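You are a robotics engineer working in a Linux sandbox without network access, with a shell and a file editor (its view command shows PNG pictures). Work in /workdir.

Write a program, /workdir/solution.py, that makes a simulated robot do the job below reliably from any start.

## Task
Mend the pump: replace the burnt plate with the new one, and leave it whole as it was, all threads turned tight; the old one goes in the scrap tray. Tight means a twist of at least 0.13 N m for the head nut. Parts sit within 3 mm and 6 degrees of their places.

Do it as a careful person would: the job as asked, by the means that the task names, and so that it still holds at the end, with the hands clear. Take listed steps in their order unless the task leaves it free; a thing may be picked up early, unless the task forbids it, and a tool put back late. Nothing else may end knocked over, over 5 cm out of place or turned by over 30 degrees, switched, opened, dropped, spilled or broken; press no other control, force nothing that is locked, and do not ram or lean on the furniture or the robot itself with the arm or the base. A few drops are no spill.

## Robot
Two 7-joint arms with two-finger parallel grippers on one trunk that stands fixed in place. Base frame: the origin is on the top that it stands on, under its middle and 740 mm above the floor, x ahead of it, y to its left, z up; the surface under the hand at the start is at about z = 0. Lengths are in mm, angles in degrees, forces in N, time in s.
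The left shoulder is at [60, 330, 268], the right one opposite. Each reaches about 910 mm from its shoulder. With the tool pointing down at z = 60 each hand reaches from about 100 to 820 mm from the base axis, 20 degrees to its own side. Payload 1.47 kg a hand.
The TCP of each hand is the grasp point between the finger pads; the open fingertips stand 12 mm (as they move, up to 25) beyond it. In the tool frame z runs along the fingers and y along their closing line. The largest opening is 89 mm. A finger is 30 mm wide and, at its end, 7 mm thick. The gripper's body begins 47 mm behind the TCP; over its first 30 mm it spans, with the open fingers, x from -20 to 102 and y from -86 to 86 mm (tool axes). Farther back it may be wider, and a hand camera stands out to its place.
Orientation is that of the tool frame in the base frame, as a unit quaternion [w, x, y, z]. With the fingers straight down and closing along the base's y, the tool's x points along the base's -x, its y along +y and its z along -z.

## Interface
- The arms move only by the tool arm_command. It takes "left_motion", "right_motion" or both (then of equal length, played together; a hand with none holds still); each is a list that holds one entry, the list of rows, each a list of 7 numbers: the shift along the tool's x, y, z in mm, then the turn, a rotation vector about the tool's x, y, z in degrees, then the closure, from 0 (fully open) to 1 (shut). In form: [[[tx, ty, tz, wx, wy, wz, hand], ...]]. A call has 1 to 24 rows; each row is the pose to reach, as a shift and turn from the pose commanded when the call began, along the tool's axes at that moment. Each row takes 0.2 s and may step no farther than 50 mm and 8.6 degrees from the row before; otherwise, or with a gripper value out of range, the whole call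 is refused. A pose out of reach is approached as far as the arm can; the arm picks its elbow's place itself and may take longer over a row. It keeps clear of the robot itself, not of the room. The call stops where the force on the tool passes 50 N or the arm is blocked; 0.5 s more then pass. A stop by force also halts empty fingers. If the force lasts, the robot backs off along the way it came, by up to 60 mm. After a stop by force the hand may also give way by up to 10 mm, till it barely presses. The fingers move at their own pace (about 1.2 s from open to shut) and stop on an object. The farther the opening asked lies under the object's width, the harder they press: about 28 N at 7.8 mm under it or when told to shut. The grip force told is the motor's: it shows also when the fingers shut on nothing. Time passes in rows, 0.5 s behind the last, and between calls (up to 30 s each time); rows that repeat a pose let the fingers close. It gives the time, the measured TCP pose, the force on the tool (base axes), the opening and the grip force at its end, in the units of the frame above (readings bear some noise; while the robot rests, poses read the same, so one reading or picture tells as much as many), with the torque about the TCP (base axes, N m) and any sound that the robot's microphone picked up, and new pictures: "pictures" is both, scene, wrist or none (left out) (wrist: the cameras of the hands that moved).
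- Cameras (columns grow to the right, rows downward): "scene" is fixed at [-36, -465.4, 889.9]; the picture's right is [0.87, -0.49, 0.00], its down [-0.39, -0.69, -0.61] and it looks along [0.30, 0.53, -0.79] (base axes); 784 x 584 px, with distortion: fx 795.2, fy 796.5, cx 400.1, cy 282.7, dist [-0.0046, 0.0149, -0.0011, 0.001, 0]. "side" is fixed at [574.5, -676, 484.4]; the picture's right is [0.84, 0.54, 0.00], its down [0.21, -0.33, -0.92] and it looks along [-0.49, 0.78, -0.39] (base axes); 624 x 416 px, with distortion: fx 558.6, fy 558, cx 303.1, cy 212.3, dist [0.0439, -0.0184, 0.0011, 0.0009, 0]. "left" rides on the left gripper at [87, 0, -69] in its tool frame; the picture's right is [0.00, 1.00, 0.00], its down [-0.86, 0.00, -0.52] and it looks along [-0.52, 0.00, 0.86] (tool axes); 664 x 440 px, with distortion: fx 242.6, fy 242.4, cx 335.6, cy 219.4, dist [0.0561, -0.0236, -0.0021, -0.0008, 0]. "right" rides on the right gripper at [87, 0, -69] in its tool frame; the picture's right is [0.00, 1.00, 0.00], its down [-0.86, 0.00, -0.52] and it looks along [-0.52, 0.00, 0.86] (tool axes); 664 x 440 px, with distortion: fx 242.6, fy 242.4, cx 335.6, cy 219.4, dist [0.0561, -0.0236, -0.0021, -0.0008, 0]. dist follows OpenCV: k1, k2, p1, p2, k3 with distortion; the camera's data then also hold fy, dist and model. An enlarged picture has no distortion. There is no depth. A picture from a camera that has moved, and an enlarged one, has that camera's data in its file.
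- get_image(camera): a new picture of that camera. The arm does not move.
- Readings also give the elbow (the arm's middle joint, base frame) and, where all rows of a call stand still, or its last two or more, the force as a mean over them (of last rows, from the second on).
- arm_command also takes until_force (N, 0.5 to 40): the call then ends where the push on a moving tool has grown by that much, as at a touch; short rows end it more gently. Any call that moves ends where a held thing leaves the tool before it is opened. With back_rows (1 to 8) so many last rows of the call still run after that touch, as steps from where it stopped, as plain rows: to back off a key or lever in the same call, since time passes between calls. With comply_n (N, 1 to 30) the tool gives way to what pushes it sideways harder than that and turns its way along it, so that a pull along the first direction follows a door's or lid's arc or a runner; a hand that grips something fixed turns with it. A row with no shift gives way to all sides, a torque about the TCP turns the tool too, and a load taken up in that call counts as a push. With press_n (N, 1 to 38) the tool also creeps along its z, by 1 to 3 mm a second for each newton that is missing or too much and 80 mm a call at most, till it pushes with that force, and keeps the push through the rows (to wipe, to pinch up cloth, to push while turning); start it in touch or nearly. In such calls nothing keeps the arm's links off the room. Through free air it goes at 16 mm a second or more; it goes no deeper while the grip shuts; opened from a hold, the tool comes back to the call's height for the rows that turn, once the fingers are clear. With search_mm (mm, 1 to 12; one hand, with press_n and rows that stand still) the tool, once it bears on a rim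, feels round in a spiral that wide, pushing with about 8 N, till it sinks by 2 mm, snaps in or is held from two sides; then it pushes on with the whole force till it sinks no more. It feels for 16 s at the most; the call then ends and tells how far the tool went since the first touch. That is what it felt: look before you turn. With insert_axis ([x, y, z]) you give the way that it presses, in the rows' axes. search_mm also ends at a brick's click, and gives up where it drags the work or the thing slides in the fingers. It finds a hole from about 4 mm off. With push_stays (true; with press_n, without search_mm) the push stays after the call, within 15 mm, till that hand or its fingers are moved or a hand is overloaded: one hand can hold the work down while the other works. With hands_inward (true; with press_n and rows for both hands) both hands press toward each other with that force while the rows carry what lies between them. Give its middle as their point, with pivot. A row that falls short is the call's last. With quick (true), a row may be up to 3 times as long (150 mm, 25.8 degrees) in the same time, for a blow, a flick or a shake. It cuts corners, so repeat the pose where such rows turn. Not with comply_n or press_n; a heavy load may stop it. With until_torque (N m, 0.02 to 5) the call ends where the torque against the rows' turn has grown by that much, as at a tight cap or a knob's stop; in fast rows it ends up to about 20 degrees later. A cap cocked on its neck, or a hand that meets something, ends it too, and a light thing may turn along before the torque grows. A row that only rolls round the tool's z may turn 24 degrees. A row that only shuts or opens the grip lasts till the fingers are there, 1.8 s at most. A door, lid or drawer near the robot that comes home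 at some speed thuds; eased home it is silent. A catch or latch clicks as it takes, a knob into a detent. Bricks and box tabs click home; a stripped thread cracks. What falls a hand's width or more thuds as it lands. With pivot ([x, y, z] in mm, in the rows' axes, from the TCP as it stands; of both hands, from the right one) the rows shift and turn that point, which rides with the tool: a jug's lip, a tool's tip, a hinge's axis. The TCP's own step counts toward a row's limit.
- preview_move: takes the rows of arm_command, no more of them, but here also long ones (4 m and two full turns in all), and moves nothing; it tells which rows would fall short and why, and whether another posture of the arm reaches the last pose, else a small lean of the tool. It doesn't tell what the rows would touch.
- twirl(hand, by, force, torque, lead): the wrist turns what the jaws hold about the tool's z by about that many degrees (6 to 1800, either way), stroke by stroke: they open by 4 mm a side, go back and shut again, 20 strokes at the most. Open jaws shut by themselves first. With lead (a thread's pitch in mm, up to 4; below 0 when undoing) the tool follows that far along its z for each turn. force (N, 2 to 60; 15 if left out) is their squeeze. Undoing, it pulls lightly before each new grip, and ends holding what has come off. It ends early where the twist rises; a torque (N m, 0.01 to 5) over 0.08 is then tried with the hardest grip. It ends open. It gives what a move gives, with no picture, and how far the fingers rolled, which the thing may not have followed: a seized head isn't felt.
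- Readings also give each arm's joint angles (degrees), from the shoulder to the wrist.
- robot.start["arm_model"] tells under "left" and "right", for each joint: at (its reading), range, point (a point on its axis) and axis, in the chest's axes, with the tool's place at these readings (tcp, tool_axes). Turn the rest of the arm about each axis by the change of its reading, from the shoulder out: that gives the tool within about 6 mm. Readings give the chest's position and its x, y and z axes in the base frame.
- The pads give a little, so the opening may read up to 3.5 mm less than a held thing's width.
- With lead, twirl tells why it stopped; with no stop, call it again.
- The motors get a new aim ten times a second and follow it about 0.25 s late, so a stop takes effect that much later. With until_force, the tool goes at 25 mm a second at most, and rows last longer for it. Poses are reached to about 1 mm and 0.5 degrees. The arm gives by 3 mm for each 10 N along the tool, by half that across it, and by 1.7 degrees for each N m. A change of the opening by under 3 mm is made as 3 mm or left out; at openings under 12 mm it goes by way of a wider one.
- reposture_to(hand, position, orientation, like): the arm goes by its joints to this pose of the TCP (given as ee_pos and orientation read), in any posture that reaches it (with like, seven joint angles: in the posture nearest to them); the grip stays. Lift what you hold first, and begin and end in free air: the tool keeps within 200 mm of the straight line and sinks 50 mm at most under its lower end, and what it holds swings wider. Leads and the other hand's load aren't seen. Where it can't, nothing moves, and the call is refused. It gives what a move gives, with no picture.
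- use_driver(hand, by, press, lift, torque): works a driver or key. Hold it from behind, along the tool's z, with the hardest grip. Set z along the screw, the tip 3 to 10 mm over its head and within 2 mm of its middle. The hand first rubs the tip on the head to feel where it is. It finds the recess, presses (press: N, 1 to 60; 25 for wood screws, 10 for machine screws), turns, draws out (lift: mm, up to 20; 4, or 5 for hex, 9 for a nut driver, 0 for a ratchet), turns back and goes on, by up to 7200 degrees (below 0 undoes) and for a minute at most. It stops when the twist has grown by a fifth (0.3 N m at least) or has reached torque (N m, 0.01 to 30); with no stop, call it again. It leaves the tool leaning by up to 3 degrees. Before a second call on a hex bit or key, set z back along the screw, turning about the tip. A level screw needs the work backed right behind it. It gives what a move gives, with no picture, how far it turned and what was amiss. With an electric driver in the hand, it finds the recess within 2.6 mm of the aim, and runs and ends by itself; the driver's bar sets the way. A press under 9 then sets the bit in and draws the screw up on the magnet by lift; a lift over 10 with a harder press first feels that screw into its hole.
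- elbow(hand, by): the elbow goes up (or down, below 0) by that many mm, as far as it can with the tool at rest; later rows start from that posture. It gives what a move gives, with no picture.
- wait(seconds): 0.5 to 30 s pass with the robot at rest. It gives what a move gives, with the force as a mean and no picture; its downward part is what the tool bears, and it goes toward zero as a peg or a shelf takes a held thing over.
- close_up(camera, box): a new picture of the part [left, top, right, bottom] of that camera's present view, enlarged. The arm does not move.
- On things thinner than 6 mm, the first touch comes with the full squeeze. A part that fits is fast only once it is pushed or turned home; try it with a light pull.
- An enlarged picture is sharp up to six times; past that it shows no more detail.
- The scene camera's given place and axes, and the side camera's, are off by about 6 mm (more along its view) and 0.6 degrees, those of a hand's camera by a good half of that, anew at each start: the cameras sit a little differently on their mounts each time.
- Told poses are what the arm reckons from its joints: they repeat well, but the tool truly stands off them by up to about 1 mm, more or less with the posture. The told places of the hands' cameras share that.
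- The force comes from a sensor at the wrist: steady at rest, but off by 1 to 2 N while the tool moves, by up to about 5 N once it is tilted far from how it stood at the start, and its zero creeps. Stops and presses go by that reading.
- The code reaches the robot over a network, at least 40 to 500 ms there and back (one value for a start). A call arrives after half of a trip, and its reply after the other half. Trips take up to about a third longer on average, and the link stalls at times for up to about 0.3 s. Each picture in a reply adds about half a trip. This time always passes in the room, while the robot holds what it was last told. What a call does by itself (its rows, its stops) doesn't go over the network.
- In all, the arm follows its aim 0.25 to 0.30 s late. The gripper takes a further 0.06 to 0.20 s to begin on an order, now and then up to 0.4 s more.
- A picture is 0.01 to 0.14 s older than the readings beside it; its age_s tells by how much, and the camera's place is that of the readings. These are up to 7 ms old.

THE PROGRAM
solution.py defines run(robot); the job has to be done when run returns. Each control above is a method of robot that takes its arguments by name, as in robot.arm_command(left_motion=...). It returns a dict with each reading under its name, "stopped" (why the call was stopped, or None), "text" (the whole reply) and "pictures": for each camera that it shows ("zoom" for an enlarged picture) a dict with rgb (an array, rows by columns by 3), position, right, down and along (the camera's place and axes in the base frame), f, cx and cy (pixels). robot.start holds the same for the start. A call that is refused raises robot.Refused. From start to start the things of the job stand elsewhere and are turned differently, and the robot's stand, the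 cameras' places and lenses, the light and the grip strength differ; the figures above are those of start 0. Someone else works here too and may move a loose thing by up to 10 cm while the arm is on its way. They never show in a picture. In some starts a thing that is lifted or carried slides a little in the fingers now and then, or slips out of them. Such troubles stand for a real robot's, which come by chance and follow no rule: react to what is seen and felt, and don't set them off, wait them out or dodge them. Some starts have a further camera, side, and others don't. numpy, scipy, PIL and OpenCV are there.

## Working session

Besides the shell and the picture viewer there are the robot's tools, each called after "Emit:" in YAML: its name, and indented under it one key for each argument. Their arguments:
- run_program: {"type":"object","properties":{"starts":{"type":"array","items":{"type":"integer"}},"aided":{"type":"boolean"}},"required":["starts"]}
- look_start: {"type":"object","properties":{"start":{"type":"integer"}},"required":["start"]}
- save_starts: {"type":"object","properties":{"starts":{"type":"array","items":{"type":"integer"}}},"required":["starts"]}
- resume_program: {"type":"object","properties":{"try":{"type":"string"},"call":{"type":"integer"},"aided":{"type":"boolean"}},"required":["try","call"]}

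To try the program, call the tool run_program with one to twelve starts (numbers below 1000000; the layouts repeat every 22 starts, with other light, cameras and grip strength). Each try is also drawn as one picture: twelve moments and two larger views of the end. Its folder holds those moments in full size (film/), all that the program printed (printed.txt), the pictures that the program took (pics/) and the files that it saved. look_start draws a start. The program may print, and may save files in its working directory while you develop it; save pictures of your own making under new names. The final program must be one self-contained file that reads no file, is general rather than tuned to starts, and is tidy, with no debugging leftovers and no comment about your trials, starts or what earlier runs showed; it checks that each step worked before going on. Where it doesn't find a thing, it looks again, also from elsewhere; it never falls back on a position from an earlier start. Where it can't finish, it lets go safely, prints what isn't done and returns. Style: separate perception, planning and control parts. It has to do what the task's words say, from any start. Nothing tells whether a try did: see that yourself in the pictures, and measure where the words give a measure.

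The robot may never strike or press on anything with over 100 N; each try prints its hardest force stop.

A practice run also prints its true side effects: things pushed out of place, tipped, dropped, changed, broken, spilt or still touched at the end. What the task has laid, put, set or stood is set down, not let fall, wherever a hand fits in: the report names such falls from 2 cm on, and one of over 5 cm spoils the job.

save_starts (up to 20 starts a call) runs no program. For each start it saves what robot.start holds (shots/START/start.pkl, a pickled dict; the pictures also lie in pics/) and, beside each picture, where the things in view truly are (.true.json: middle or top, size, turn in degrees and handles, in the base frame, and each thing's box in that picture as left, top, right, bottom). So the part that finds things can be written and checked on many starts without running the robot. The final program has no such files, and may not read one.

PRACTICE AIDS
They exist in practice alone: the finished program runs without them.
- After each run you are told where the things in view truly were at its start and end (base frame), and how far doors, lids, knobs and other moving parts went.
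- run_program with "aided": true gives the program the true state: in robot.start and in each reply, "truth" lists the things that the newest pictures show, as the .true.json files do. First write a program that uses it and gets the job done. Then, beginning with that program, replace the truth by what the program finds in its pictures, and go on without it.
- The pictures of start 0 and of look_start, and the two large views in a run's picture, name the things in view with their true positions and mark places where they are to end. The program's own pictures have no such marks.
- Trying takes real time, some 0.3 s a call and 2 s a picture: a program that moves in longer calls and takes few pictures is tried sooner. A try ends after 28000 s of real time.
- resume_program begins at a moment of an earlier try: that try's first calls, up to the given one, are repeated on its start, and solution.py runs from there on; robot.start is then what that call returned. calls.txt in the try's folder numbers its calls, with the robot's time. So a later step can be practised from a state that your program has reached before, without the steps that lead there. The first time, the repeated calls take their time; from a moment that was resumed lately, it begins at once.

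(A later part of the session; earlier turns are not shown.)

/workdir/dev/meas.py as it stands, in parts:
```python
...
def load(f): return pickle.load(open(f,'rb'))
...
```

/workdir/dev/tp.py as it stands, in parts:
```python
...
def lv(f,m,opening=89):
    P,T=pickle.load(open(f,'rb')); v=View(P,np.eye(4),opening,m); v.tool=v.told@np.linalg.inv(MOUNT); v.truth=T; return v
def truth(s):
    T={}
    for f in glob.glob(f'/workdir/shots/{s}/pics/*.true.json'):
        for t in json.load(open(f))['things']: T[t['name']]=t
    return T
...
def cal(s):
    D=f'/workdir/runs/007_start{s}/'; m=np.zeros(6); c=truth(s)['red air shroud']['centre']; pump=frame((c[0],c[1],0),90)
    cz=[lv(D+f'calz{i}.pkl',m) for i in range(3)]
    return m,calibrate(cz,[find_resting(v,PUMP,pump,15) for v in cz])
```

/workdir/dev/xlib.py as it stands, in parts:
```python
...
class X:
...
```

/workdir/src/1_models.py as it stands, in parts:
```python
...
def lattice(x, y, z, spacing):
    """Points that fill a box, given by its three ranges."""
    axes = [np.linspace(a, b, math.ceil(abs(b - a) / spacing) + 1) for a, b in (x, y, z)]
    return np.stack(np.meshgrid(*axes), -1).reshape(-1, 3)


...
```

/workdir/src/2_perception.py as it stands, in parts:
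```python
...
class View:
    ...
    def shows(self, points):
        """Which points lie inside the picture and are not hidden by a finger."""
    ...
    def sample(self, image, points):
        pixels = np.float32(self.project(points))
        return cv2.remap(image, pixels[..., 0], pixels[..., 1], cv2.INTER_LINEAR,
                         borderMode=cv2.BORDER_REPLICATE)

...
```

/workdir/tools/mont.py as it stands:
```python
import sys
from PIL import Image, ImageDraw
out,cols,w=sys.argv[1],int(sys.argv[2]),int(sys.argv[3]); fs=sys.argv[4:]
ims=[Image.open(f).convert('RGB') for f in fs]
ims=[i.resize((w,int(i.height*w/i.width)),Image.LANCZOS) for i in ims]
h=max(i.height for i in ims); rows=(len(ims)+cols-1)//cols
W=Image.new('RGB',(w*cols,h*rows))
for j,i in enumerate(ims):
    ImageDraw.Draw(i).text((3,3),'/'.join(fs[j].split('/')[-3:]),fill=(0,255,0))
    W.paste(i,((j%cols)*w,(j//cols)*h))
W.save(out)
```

View /workdir/view/a.png

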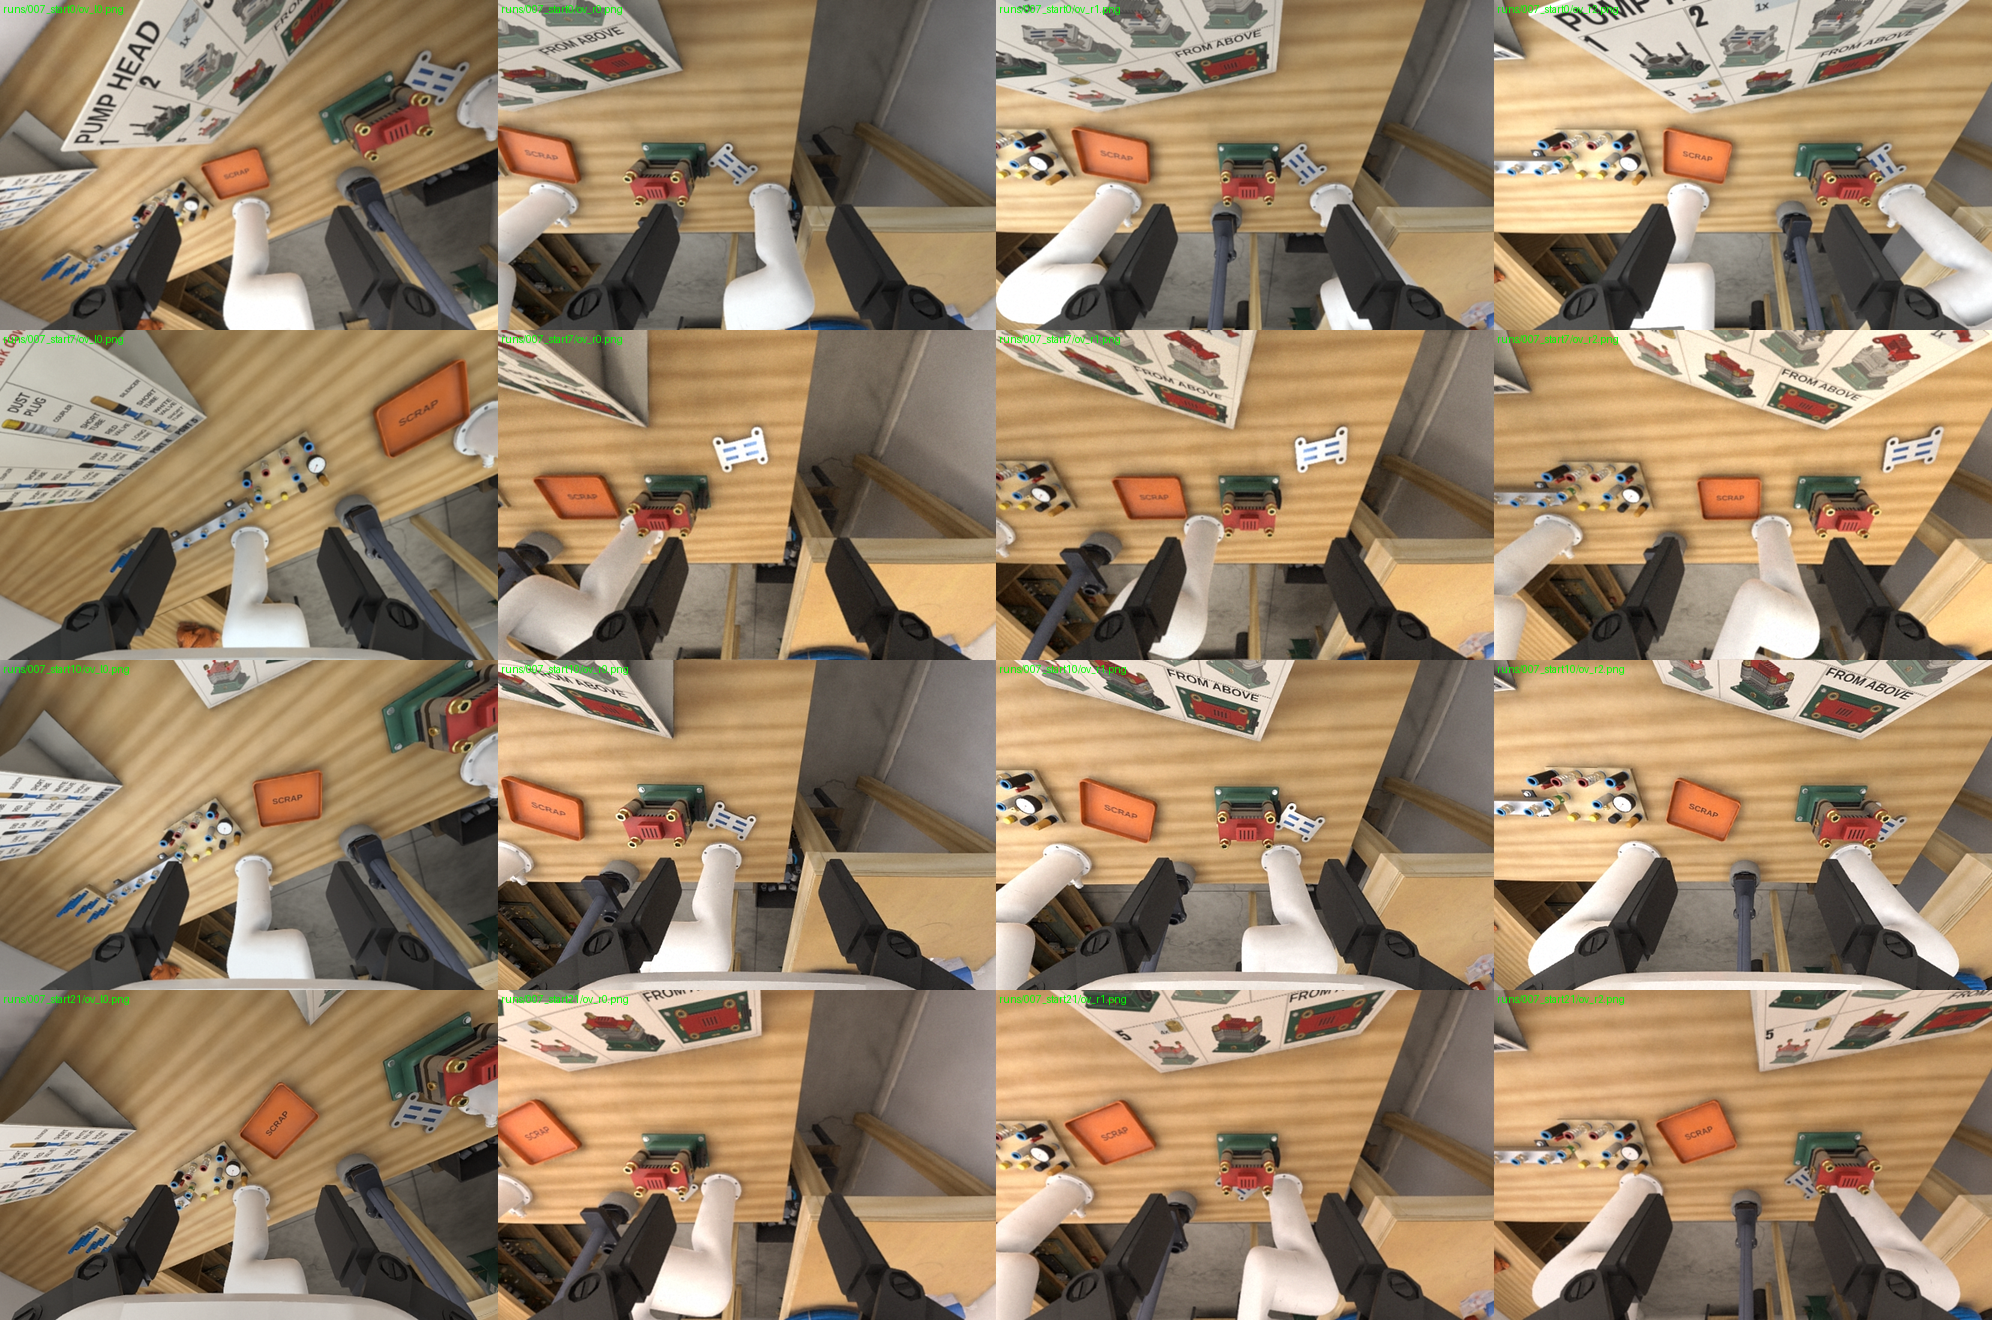

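```bash
cd /workdir && sed -n '/^def run/,$p' runs/007_start0/solution.py; cat dev/t2.py dev/t3.py; cat dev/e8.py | head -40; python3 - <<'E'
import pickle
s=pickle.load(open('/workdir/shots/0/start.pkl','rb'))
for h in ('left','right'):
    print(h, s['arm_model'][h])
print(s['text'][:1500])
E
```

```text
def run(robot):
    x=Y(robot); h='right'
    pump=x.truth('red air shroud')[0]['centre']; 
    x.go('left',[370,130,390],0); x.pic('left','ov_l0')
    x.go('left',[300,480,400],0)
    p=x.pose(h)[0]
    x.go(h,[p[0],p[1],390],0)
    for i,dy in enumerate((-200,0,220)):
        x.go(h,[370,pump[1]+dy,380],hd=0); x.pic(h,'ov_r%d'%i)
    x.pic('scene','ov_s'); x.pic('side','ov_d')
    tr=x.r.get_image(camera=h)['truth']
    for i,psi in enumerate((-100,0,100)):
        q=np.array([pump[0],pump[1],235.]); a=math.radians(x.az(h,q)+psi)
        q[:2]-=15*np.array([math.cos(a),math.sin(a)])
        x.go(h,q,psi,fine=2); P=x.pic(h,'cal%d'%i)
        x.pic(h,'calz%d'%i,boxof(P,[pump[0],pump[1],135],np.array([45,60,8])))
    nuts=[np.array([pump[0]+a,pump[1]+b,175.]) for a in(-33,33) for b in(-47,47)]
    n=min(nuts,key=lambda n:np.linalg.norm(n[:2]-x.base[h]))
    x.go(h,[pump[0],pump[1],200],0,cl=0.65)
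    x.go(h,n,0)
    print('r',np.linalg.norm(n[:2]-x.base[h]))
    for sg in(1,-1):
        print(sg,x.preview(h,[[0,0,20,0,0,sg*20*i,0.65] for i in range(8)]))
    x.go(h,[pump[0],pump[1],250],0)
    pl=x.truth('new plate')
    if pl:
        c=np.array(pl[0]['centre']); print('plate r',np.linalg.norm(c[:2]-x.base[h]))
        x.go(h,[c[0]*0.5+pump[0]*0.5+50,c[1]*0.5+pump[1]*0.5,250],0,cl=0.25)
        for hd in (pl[0]['yaw'],pl[0]['yaw']+180):
            psi=wrap(hd-x.az(h,c)); a=x.az(h,c)+psi
            P=[(np.array([c[0],c[1],z]),a) for z in(250,200,150,100,60,22)]
            print('psi',psi,x.preview(h,x.rows(h,P,0.25)))
from tp import *
ims=[]
for s in (0,1,2):
    D=f'/workdir/runs/007_start{s}/'; m=np.zeros(6); c=truth(s)['red air shroud']['centre']; pump=frame((c[0],c[1],0),90)
    for i in (0,1):
        v=lv(D+f'calz{i}.pkl',m); p,sc=search([v],PUMP,pump,(16,16),np.arange(-6,7,2),1.0); p2,q=refine([v],PUMP,p,(5,5,5,.5,.5,3)); print(s,i,pz(p),sc,pz(p2),q,v.pixel_size(p[:3,3]+[0,0,140]))
        ims.append(cv2.resize(draw(v,PUMP,p2),(664,440)))
cv2.imwrite('/workdir/view/a.png',np.vstack([np.hstack(ims[0::2]),np.hstack(ims[1::2])])[...,::-1])
from tp import *
for s in range(0,40):
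    N=set();S={}
    for f in glob.glob(f'/workdir/shots/{s}/pics/*.true.json'):
        for t in json.load(open(f))['things']:
            if t['name']=='head nut': N.add(tuple(t['centre']))
            S[t['name']]=t['size']
    N=np.array(list(N)); print(s,np.ptp(N,axis=0) if len(N) else None,[S.get(n) for n in('red air shroud','finned cylinder head','new plate','head nut','scrap')]) if s<4 or (len(N)==4 and tuple(np.ptp(N,axis=0))!=(66,94,0)) else None
for s in (0,1,2,3):
    D=f'/workdir/runs/007_start{s}/'
    for n in('cal0','calz0','calz1'):
        P,T=pickle.load(open(D+n+'.pkl','rb')); print(s,n,P['rgb'].shape,{k:(np.round(v,4).tolist() if k!='model' else v) for k,v in P.items() if k in('f','fy','cx','cy','dist','age_s','model')})
    m=np.zeros(6); c=truth(s)['red air shroud']['centre']; pump=frame((c[0],c[1],0),90)
    for i in range(3):
        v=lv(D+f'cal{i}.pkl',m); p,sc=search([v],PUMP,pump,(16,16),np.arange(-6,7,2),1.0); p2,q=refine([v],PUMP,p,(5,5,5,.5,.5,3)); print('   full',i,round(sc,2),pz(p2),round(q,2))
import re
def probe(x,h,z,w):
    p,R=x.pose(h); out=[]
    for sg in(1,-1):
        rows=[[0,0,(p[2]-z)*i/4,0,0,0,cw(w)] for i in (1,2,3,4)]+[[0,0,p[2]-z,0,0,-sg*8*i,cw(w)] for i in range(1,20)]
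        t=x.preview(h,rows); m=re.search(r'row (\d+): ([^;)]*)',t)
        out.append('ok' if 'every row' in t else (('desc' if int(m.group(1))<=4 else str(sg*8*(int(m.group(1))-5)))+':'+m.group(2)[-14:] if m else t[:200]))
        if not hasattr(x,'seen') and m: x.seen=1; print(t)
    return out
def run(robot):
    sys.stdout=open('log.txt','w',buffering=1)
    x=Y(robot); x.show=lambda *a:None; h='right'; k=Kin(robot.start,h); kl=Kin(robot.start,'left')
    px,py=x.truth('red air shroud')[0]['centre'][:2]
    hops(x,kl,'left',ik(kl,np.array([60,700.,420]),frame(90),[-90,0,0,100,0,80,0],fix=2),step=200)
    az={-220:30,-70:60,-470:-42,-170:0}[int(py)]
    hops(x,k,h,np.array([az,-25,0,120,0,85,0.]),step=200)
    P=lambda r,z: np.array([60+r*math.cos(math.radians(az)),-330+r*math.sin(math.radians(az)),z])
    for r in (240,225,210,198,185,170,157,141,125):
        q=ik(k,P(r,200),frame(az),[az,-40,0,160,0,70,0],fix=2); hops(x,k,h,q,step=200)
        print('N r',r,np.round(x.last[h+'_joint angles']),[(z,probe(x,h,z,30 if z>150 else 70)) for z in(154,103,23)])
    hops(x,k,h,np.array([az,-25,0,120,0,85,0.]),step=200)
    q=flip_ik(k,P(200,200),az,160); q1=q.copy(); q1[3]-=25; hops(x,k,h,q1)
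    for r in (210,198,185,170,157,141,125):
        hops(x,k,h,flip_ik(k,P(r,200),az,160),step=200)
        print('F r',r,np.round(x.last[h+'_joint angles']),[(z,probe(x,h,z,30 if z>150 else 70)) for z in(154,103,23)])
left {'at': [42.91, -13.27, -4.78, 105.53, -1.09, 87.7, -141.67], 'range': [[-175.0, 175.0], [-116.0, 118.0], [-175.0, 175.0], [-3.0, 181.0], [-175.0, 175.0], [-95.0, 178.0], [-175.0, 175.0]], 'point': [[60.0, 330.0, 0.0], [60.0, 330.0, 0.0], [10.7, 375.8, 285.2], [51.0, 344.3, 297.2], [322.9, 131.5, 360.9], [322.9, 131.5, 360.9], [382.6, 84.4, 263.9]], 'axis': [[0.0, 0.0, -1.0], [0.6809, 0.7324, 0.0], [0.1682, -0.1563, -0.9733], [0.6191, 0.7851, -0.0192], [-0.7841, 0.6193, 0.0402], [0.6198, 0.7848, -0.0001], [0.0001, 0.0001, 1.0]], 'slides': [False, False, False, False, False, False, False], 'tcp': [382.5, 84.4, 114.1], 'tool_axes': [[-1.0, -0.0005, 0.0001], [-0.0005, 1.0, -0.0001], [-0.0001, -0.0001, -1.0]]}
right {'at': [75.5, -41.13, -41.35, 120.72, -25.79, 92.23, -139.14], 'range': [[-175.0, 175.0], [-116.0, 118.0], [-175.0, 175.0], [-3.0, 181.0], [-175.0, 175.0], [-95.0, 178.0], [-175.0, 175.0]], 'point': [[60.0, -330.0, 0.0], [60.0, -330.0, 0.0], [11.7, -516.6, 220.7], [52.8, -496.5, 246.7], [331.6, -299.9, 329.9], [331.6, -299.9, 329.9], [389.1, -250.2, 233.0]], 'axis': [[0.0, 0.0, 1.0], [-0.9681, 0.2504, 0.0], [-0.1647, -0.6368, 0.7533], [-0.6021, 0.6698, 0.4346], [0.7557, 0.6537, 0.0396], [-0.6542, 0.7563, -0.0001], [0.0006, 0.0004, -1.0]], 'slides': [False, False, False, False, False, False, False], 'tcp': [389.2, -250.1, 83.2], 'tool_axes': [[-1.0, -0.0001, -0.0006], [-0.0001, 1.0, 0.0004], [0.0006, 0.0004, -1.0]]}
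t: 0.0
left_ee_pos: [382.7, 84.1, 382.1]
left_orientation: [0.0, 0.0, 1.0, 0.0]
left_force: [0.0, 0.0, 0.0]
left_torque: [-0.01, 0.01, 0.0]
left_width: 88.8
left_gripper_force: 0.0
left_joint angles: [42.9, -13.3, -4.8, 105.5, -1.1, 87.7, -141.7]
left_elbow: [51.0, 344.2, 565.0]
right_ee_pos: [389.1, -250.3, 351.2]
right_orientation: [0.0, 0.0, 1.0, 0.0]
right_force: [0.0, 0.0, 0.0]
right_torque: [0.0, 0.0, 0.0]
right_width: 88.8
right_gripper_force: 0.1
right_joint angles: [75.5, -41.1, -41.4, 120.7, -25.8, 92.2, -139.1]
right_elbow: [53.0, -496.9, 515.1]
chest position: [-0.1, -0.2, 267.9]
chest axes: [[1.0, -0.0004, 0.0], [0.0004, 1.0, 0.0], [0.0, 0.0, 1.0]]
```

```bash
cd /workdir && cat > dev/t8.py <<'E'
from tp import *
CELL=5.0
GX,GY=np.arange(-150,651,CELL),np.arange(-900,901,CELL)
LEVELS=np.arange(0,281,20.)
def tint(rgb):
    logs=np.log(rgb+5); return np.stack([logs[...,0]-logs[...,1]-0.3*(logs[...,1]-logs[...,2]),logs[...,1]-logs[...,2],logs[...,1]],-1)
def masks(views):
    pts=lattice((120,400),(-330,330),(0,0),15)[None]
    T=[tint(cv2.GaussianBlur(v.rgb,(0,0),1.0)) for v in views]
    med=np.median(np.vstack([v.sample(t,pts)[v.shows(pts)] for v,t in zip(views,T)]),0)
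    out=[]
    for t in T:
        d=t-med; m=(abs(d[...,0])<.09)&(d[...,1]>-.17)&(d[...,1]<.3)&(d[...,2]>-.9)&(d[...,2]<.6)
        out.append(cv2.morphologyEx(np.uint8(m),cv2.MORPH_OPEN,np.ones((5,5),np.uint8)))
    return out
ims=[];ms=[]
for s in (0,1,2,3,6,7,10,14,18,21):
    D=f'/workdir/runs/007_start{s}/'; m,p=cal(s); T=truth(s)
    R=[lv(D+n+'.pkl',m) for n in('ov_r0','ov_r1','ov_r2','cal0','cal1','cal2')]; L=[lv(D+'ov_l0.pkl',np.zeros(6))]
    M=masks(R)+masks(L); V=R+L; t0=time.time()
    H=np.full((len(GX),len(GY)),300.); X,Y=np.meshgrid(GX,GY,indexing='ij')
    for z in LEVELS[::-1]:
        P=np.dstack([X,Y,np.full(X.shape,z)]); free=np.zeros(X.shape,bool)
        for v,k in zip(V,M): free|=v.shows(P)&(v.sample(k,P)>0)
        H[free]=z
    print(s,time.time()-t0)
    im=cv2.applyColorMap(np.uint8(H*255/300),cv2.COLORMAP_JET)[::-1,::-1]; ims.append(cv2.resize(im,None,fx=2,fy=2,interpolation=0))
    if s in(0,7,21):
        for i in (0,2,4,6):
            im=V[i].rgb.astype(np.uint8).copy(); im[M[i]>0]=im[M[i]>0]*[.3,1,.3]; ms.append(cv2.resize(im,(498,330))[...,::-1])
cv2.imwrite('/workdir/view/a.png',np.vstack([np.hstack(ims[i:i+2]) for i in range(0,10,2)]))
cv2.imwrite('/workdir/view/b.png',np.vstack([np.hstack(ms[i:i+4]) for i in range(0,12,4)]))
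E
cd dev && python3 t8.py
```

```text
0 0.5897064208984375
1 0.6144437789916992
2 0.6900360584259033
3 0.6565661430358887
6 0.5950853824615479
7 0.6445968151092529
10 0.605532169342041
14 0.6718935966491699
18 0.6099071502685547
21 0.6317019462585449
```

View /workdir/view/a.png

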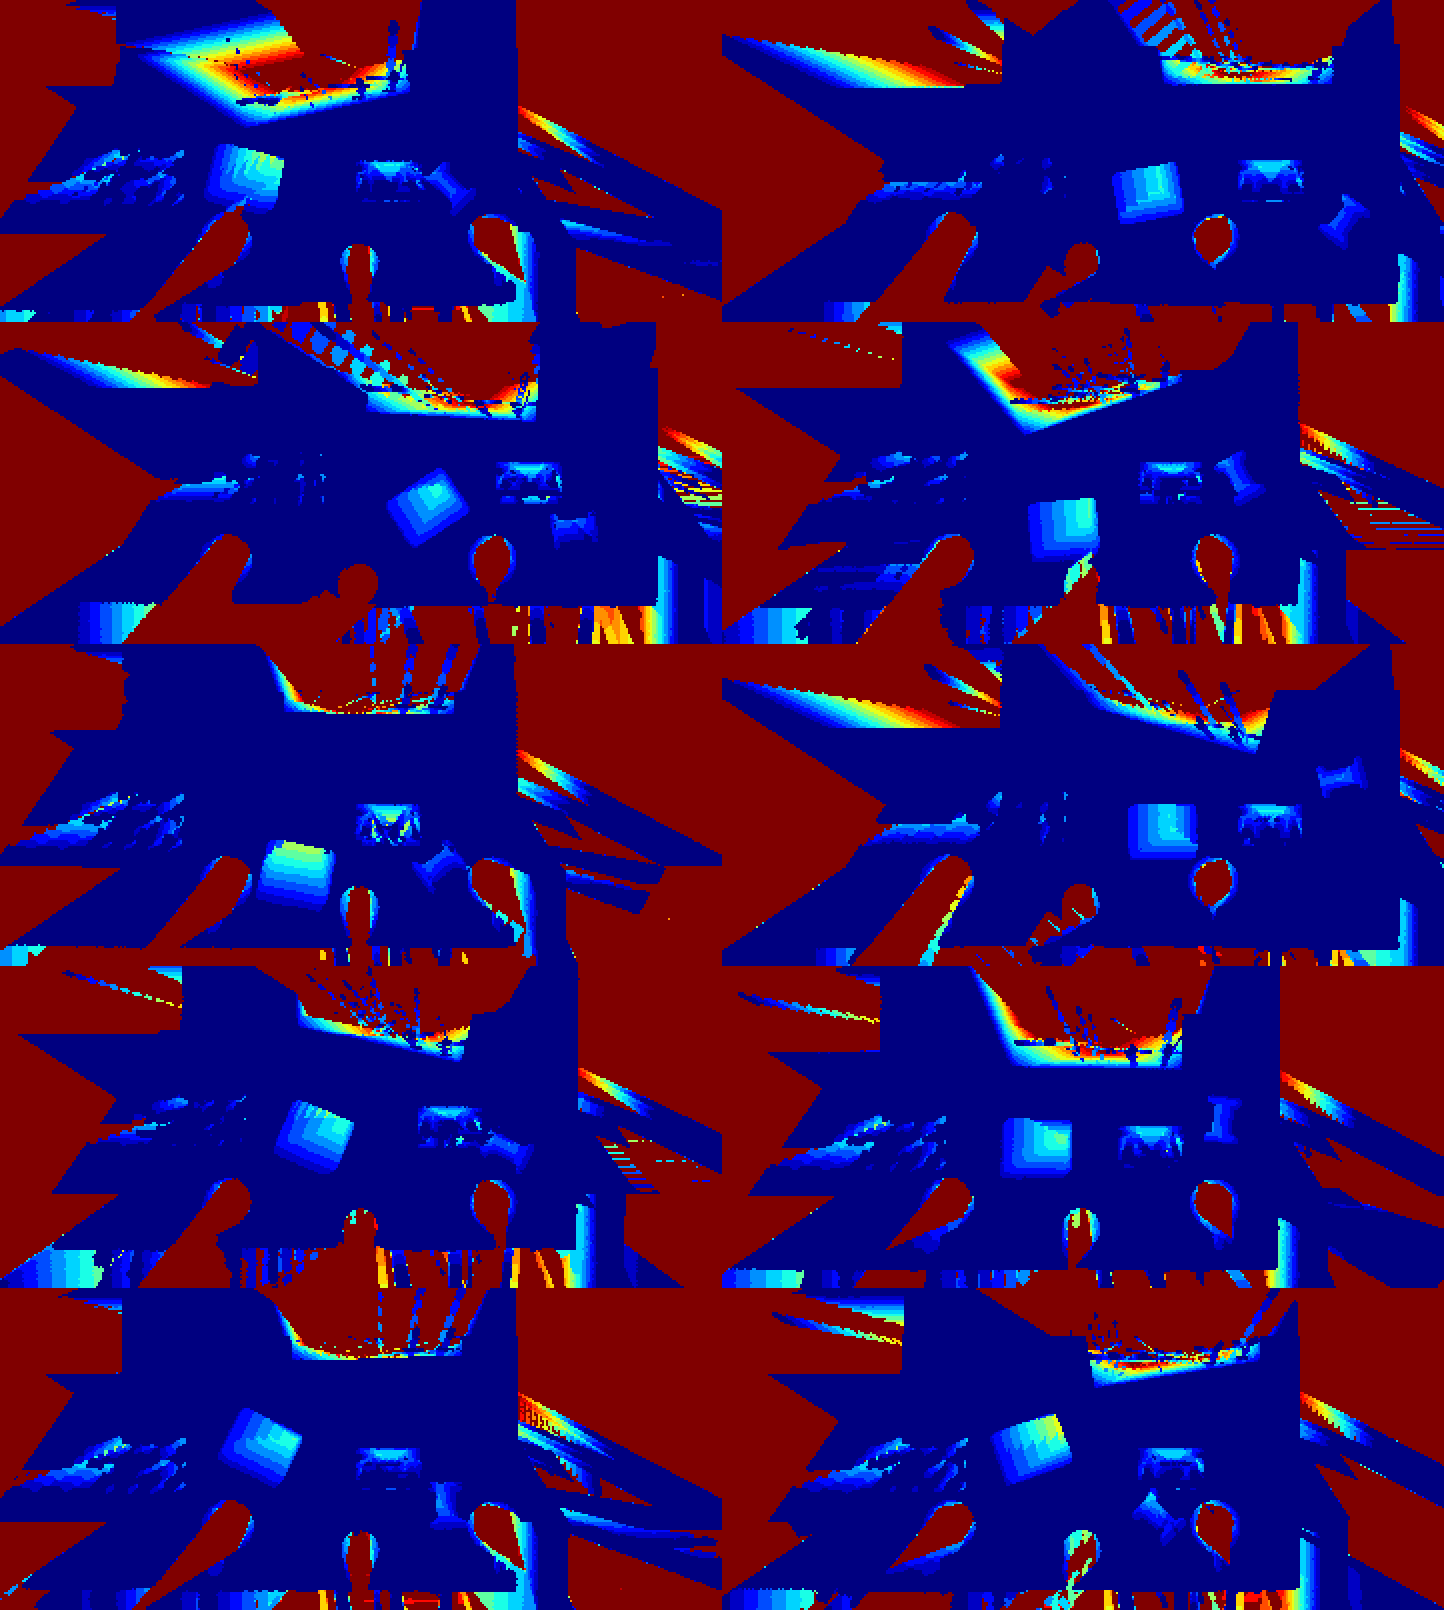

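View /workdir/view/b.png

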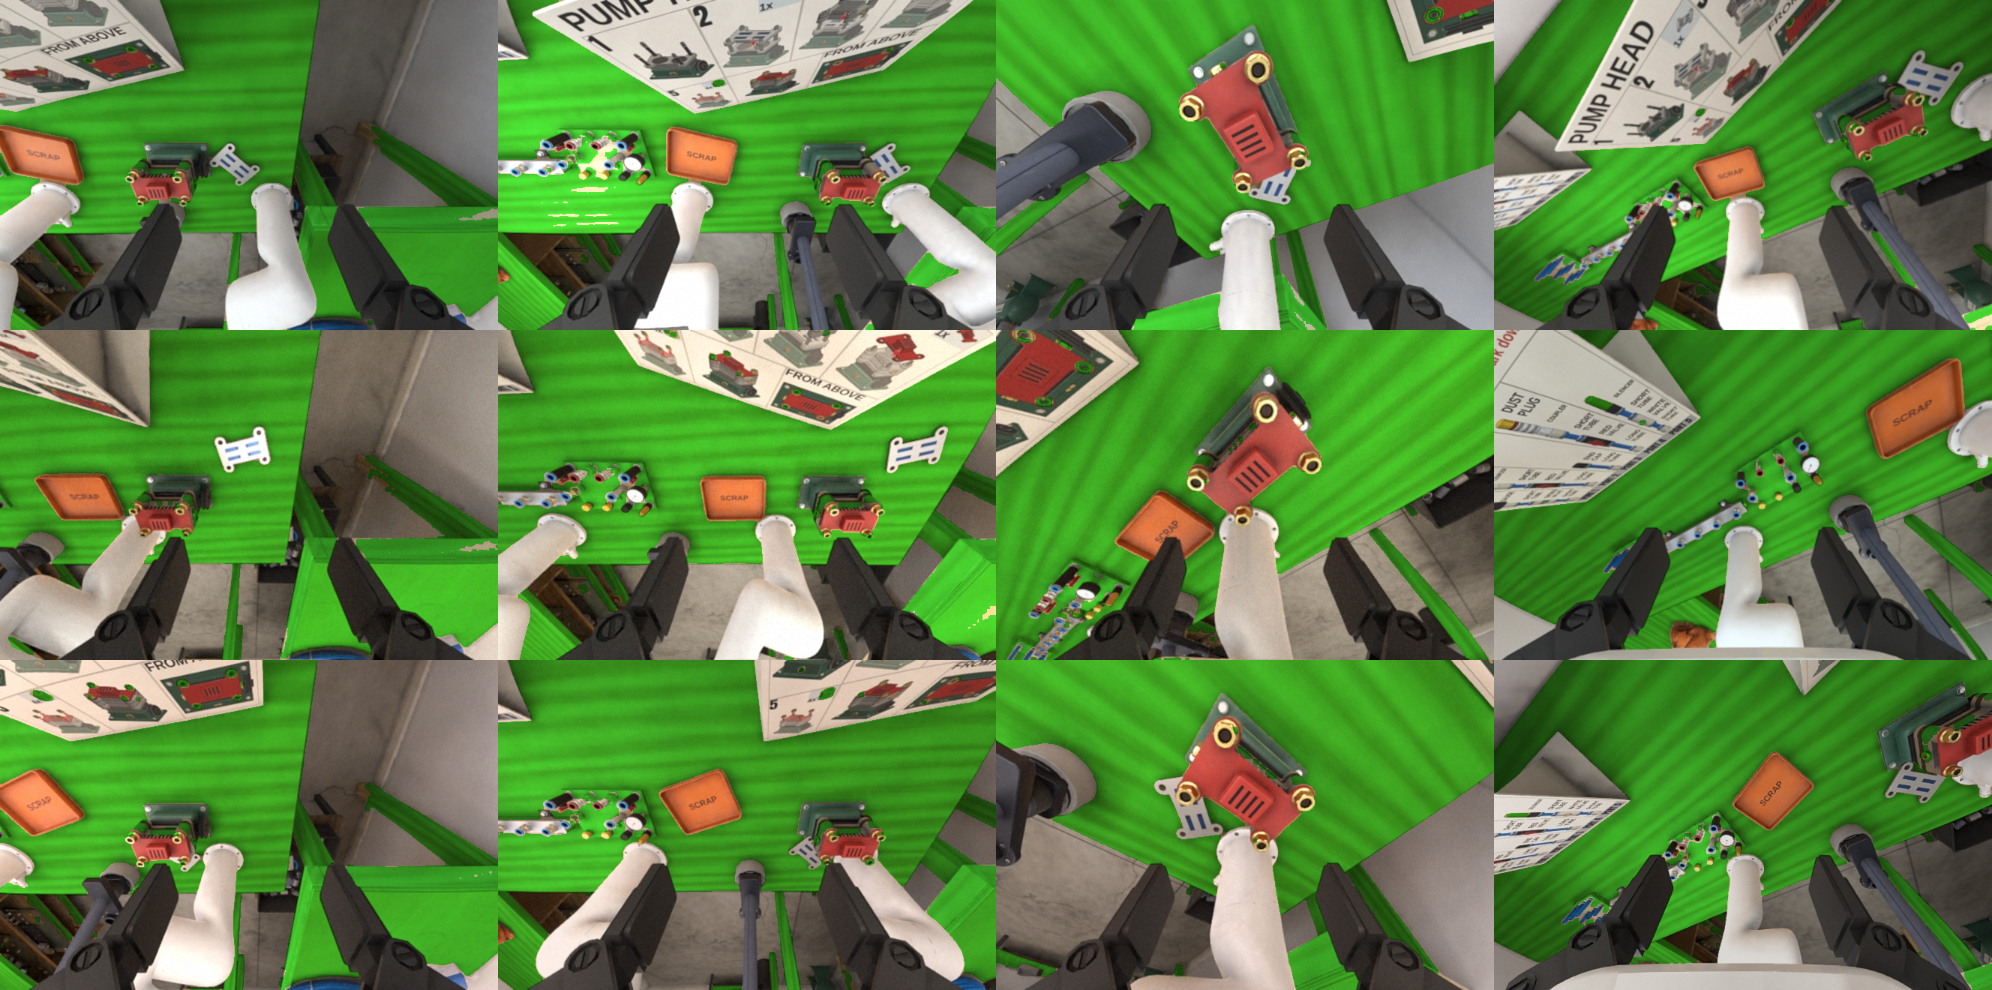

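```bash
cd /workdir && python3 tools/mont.py view/a.png 2 900 start0/pics/000_side.png runs/007_start21/ov_s.png runs/007_start21/ov_d.png runs/007_start21/ov_l0.png
```

```text
(no output)
```

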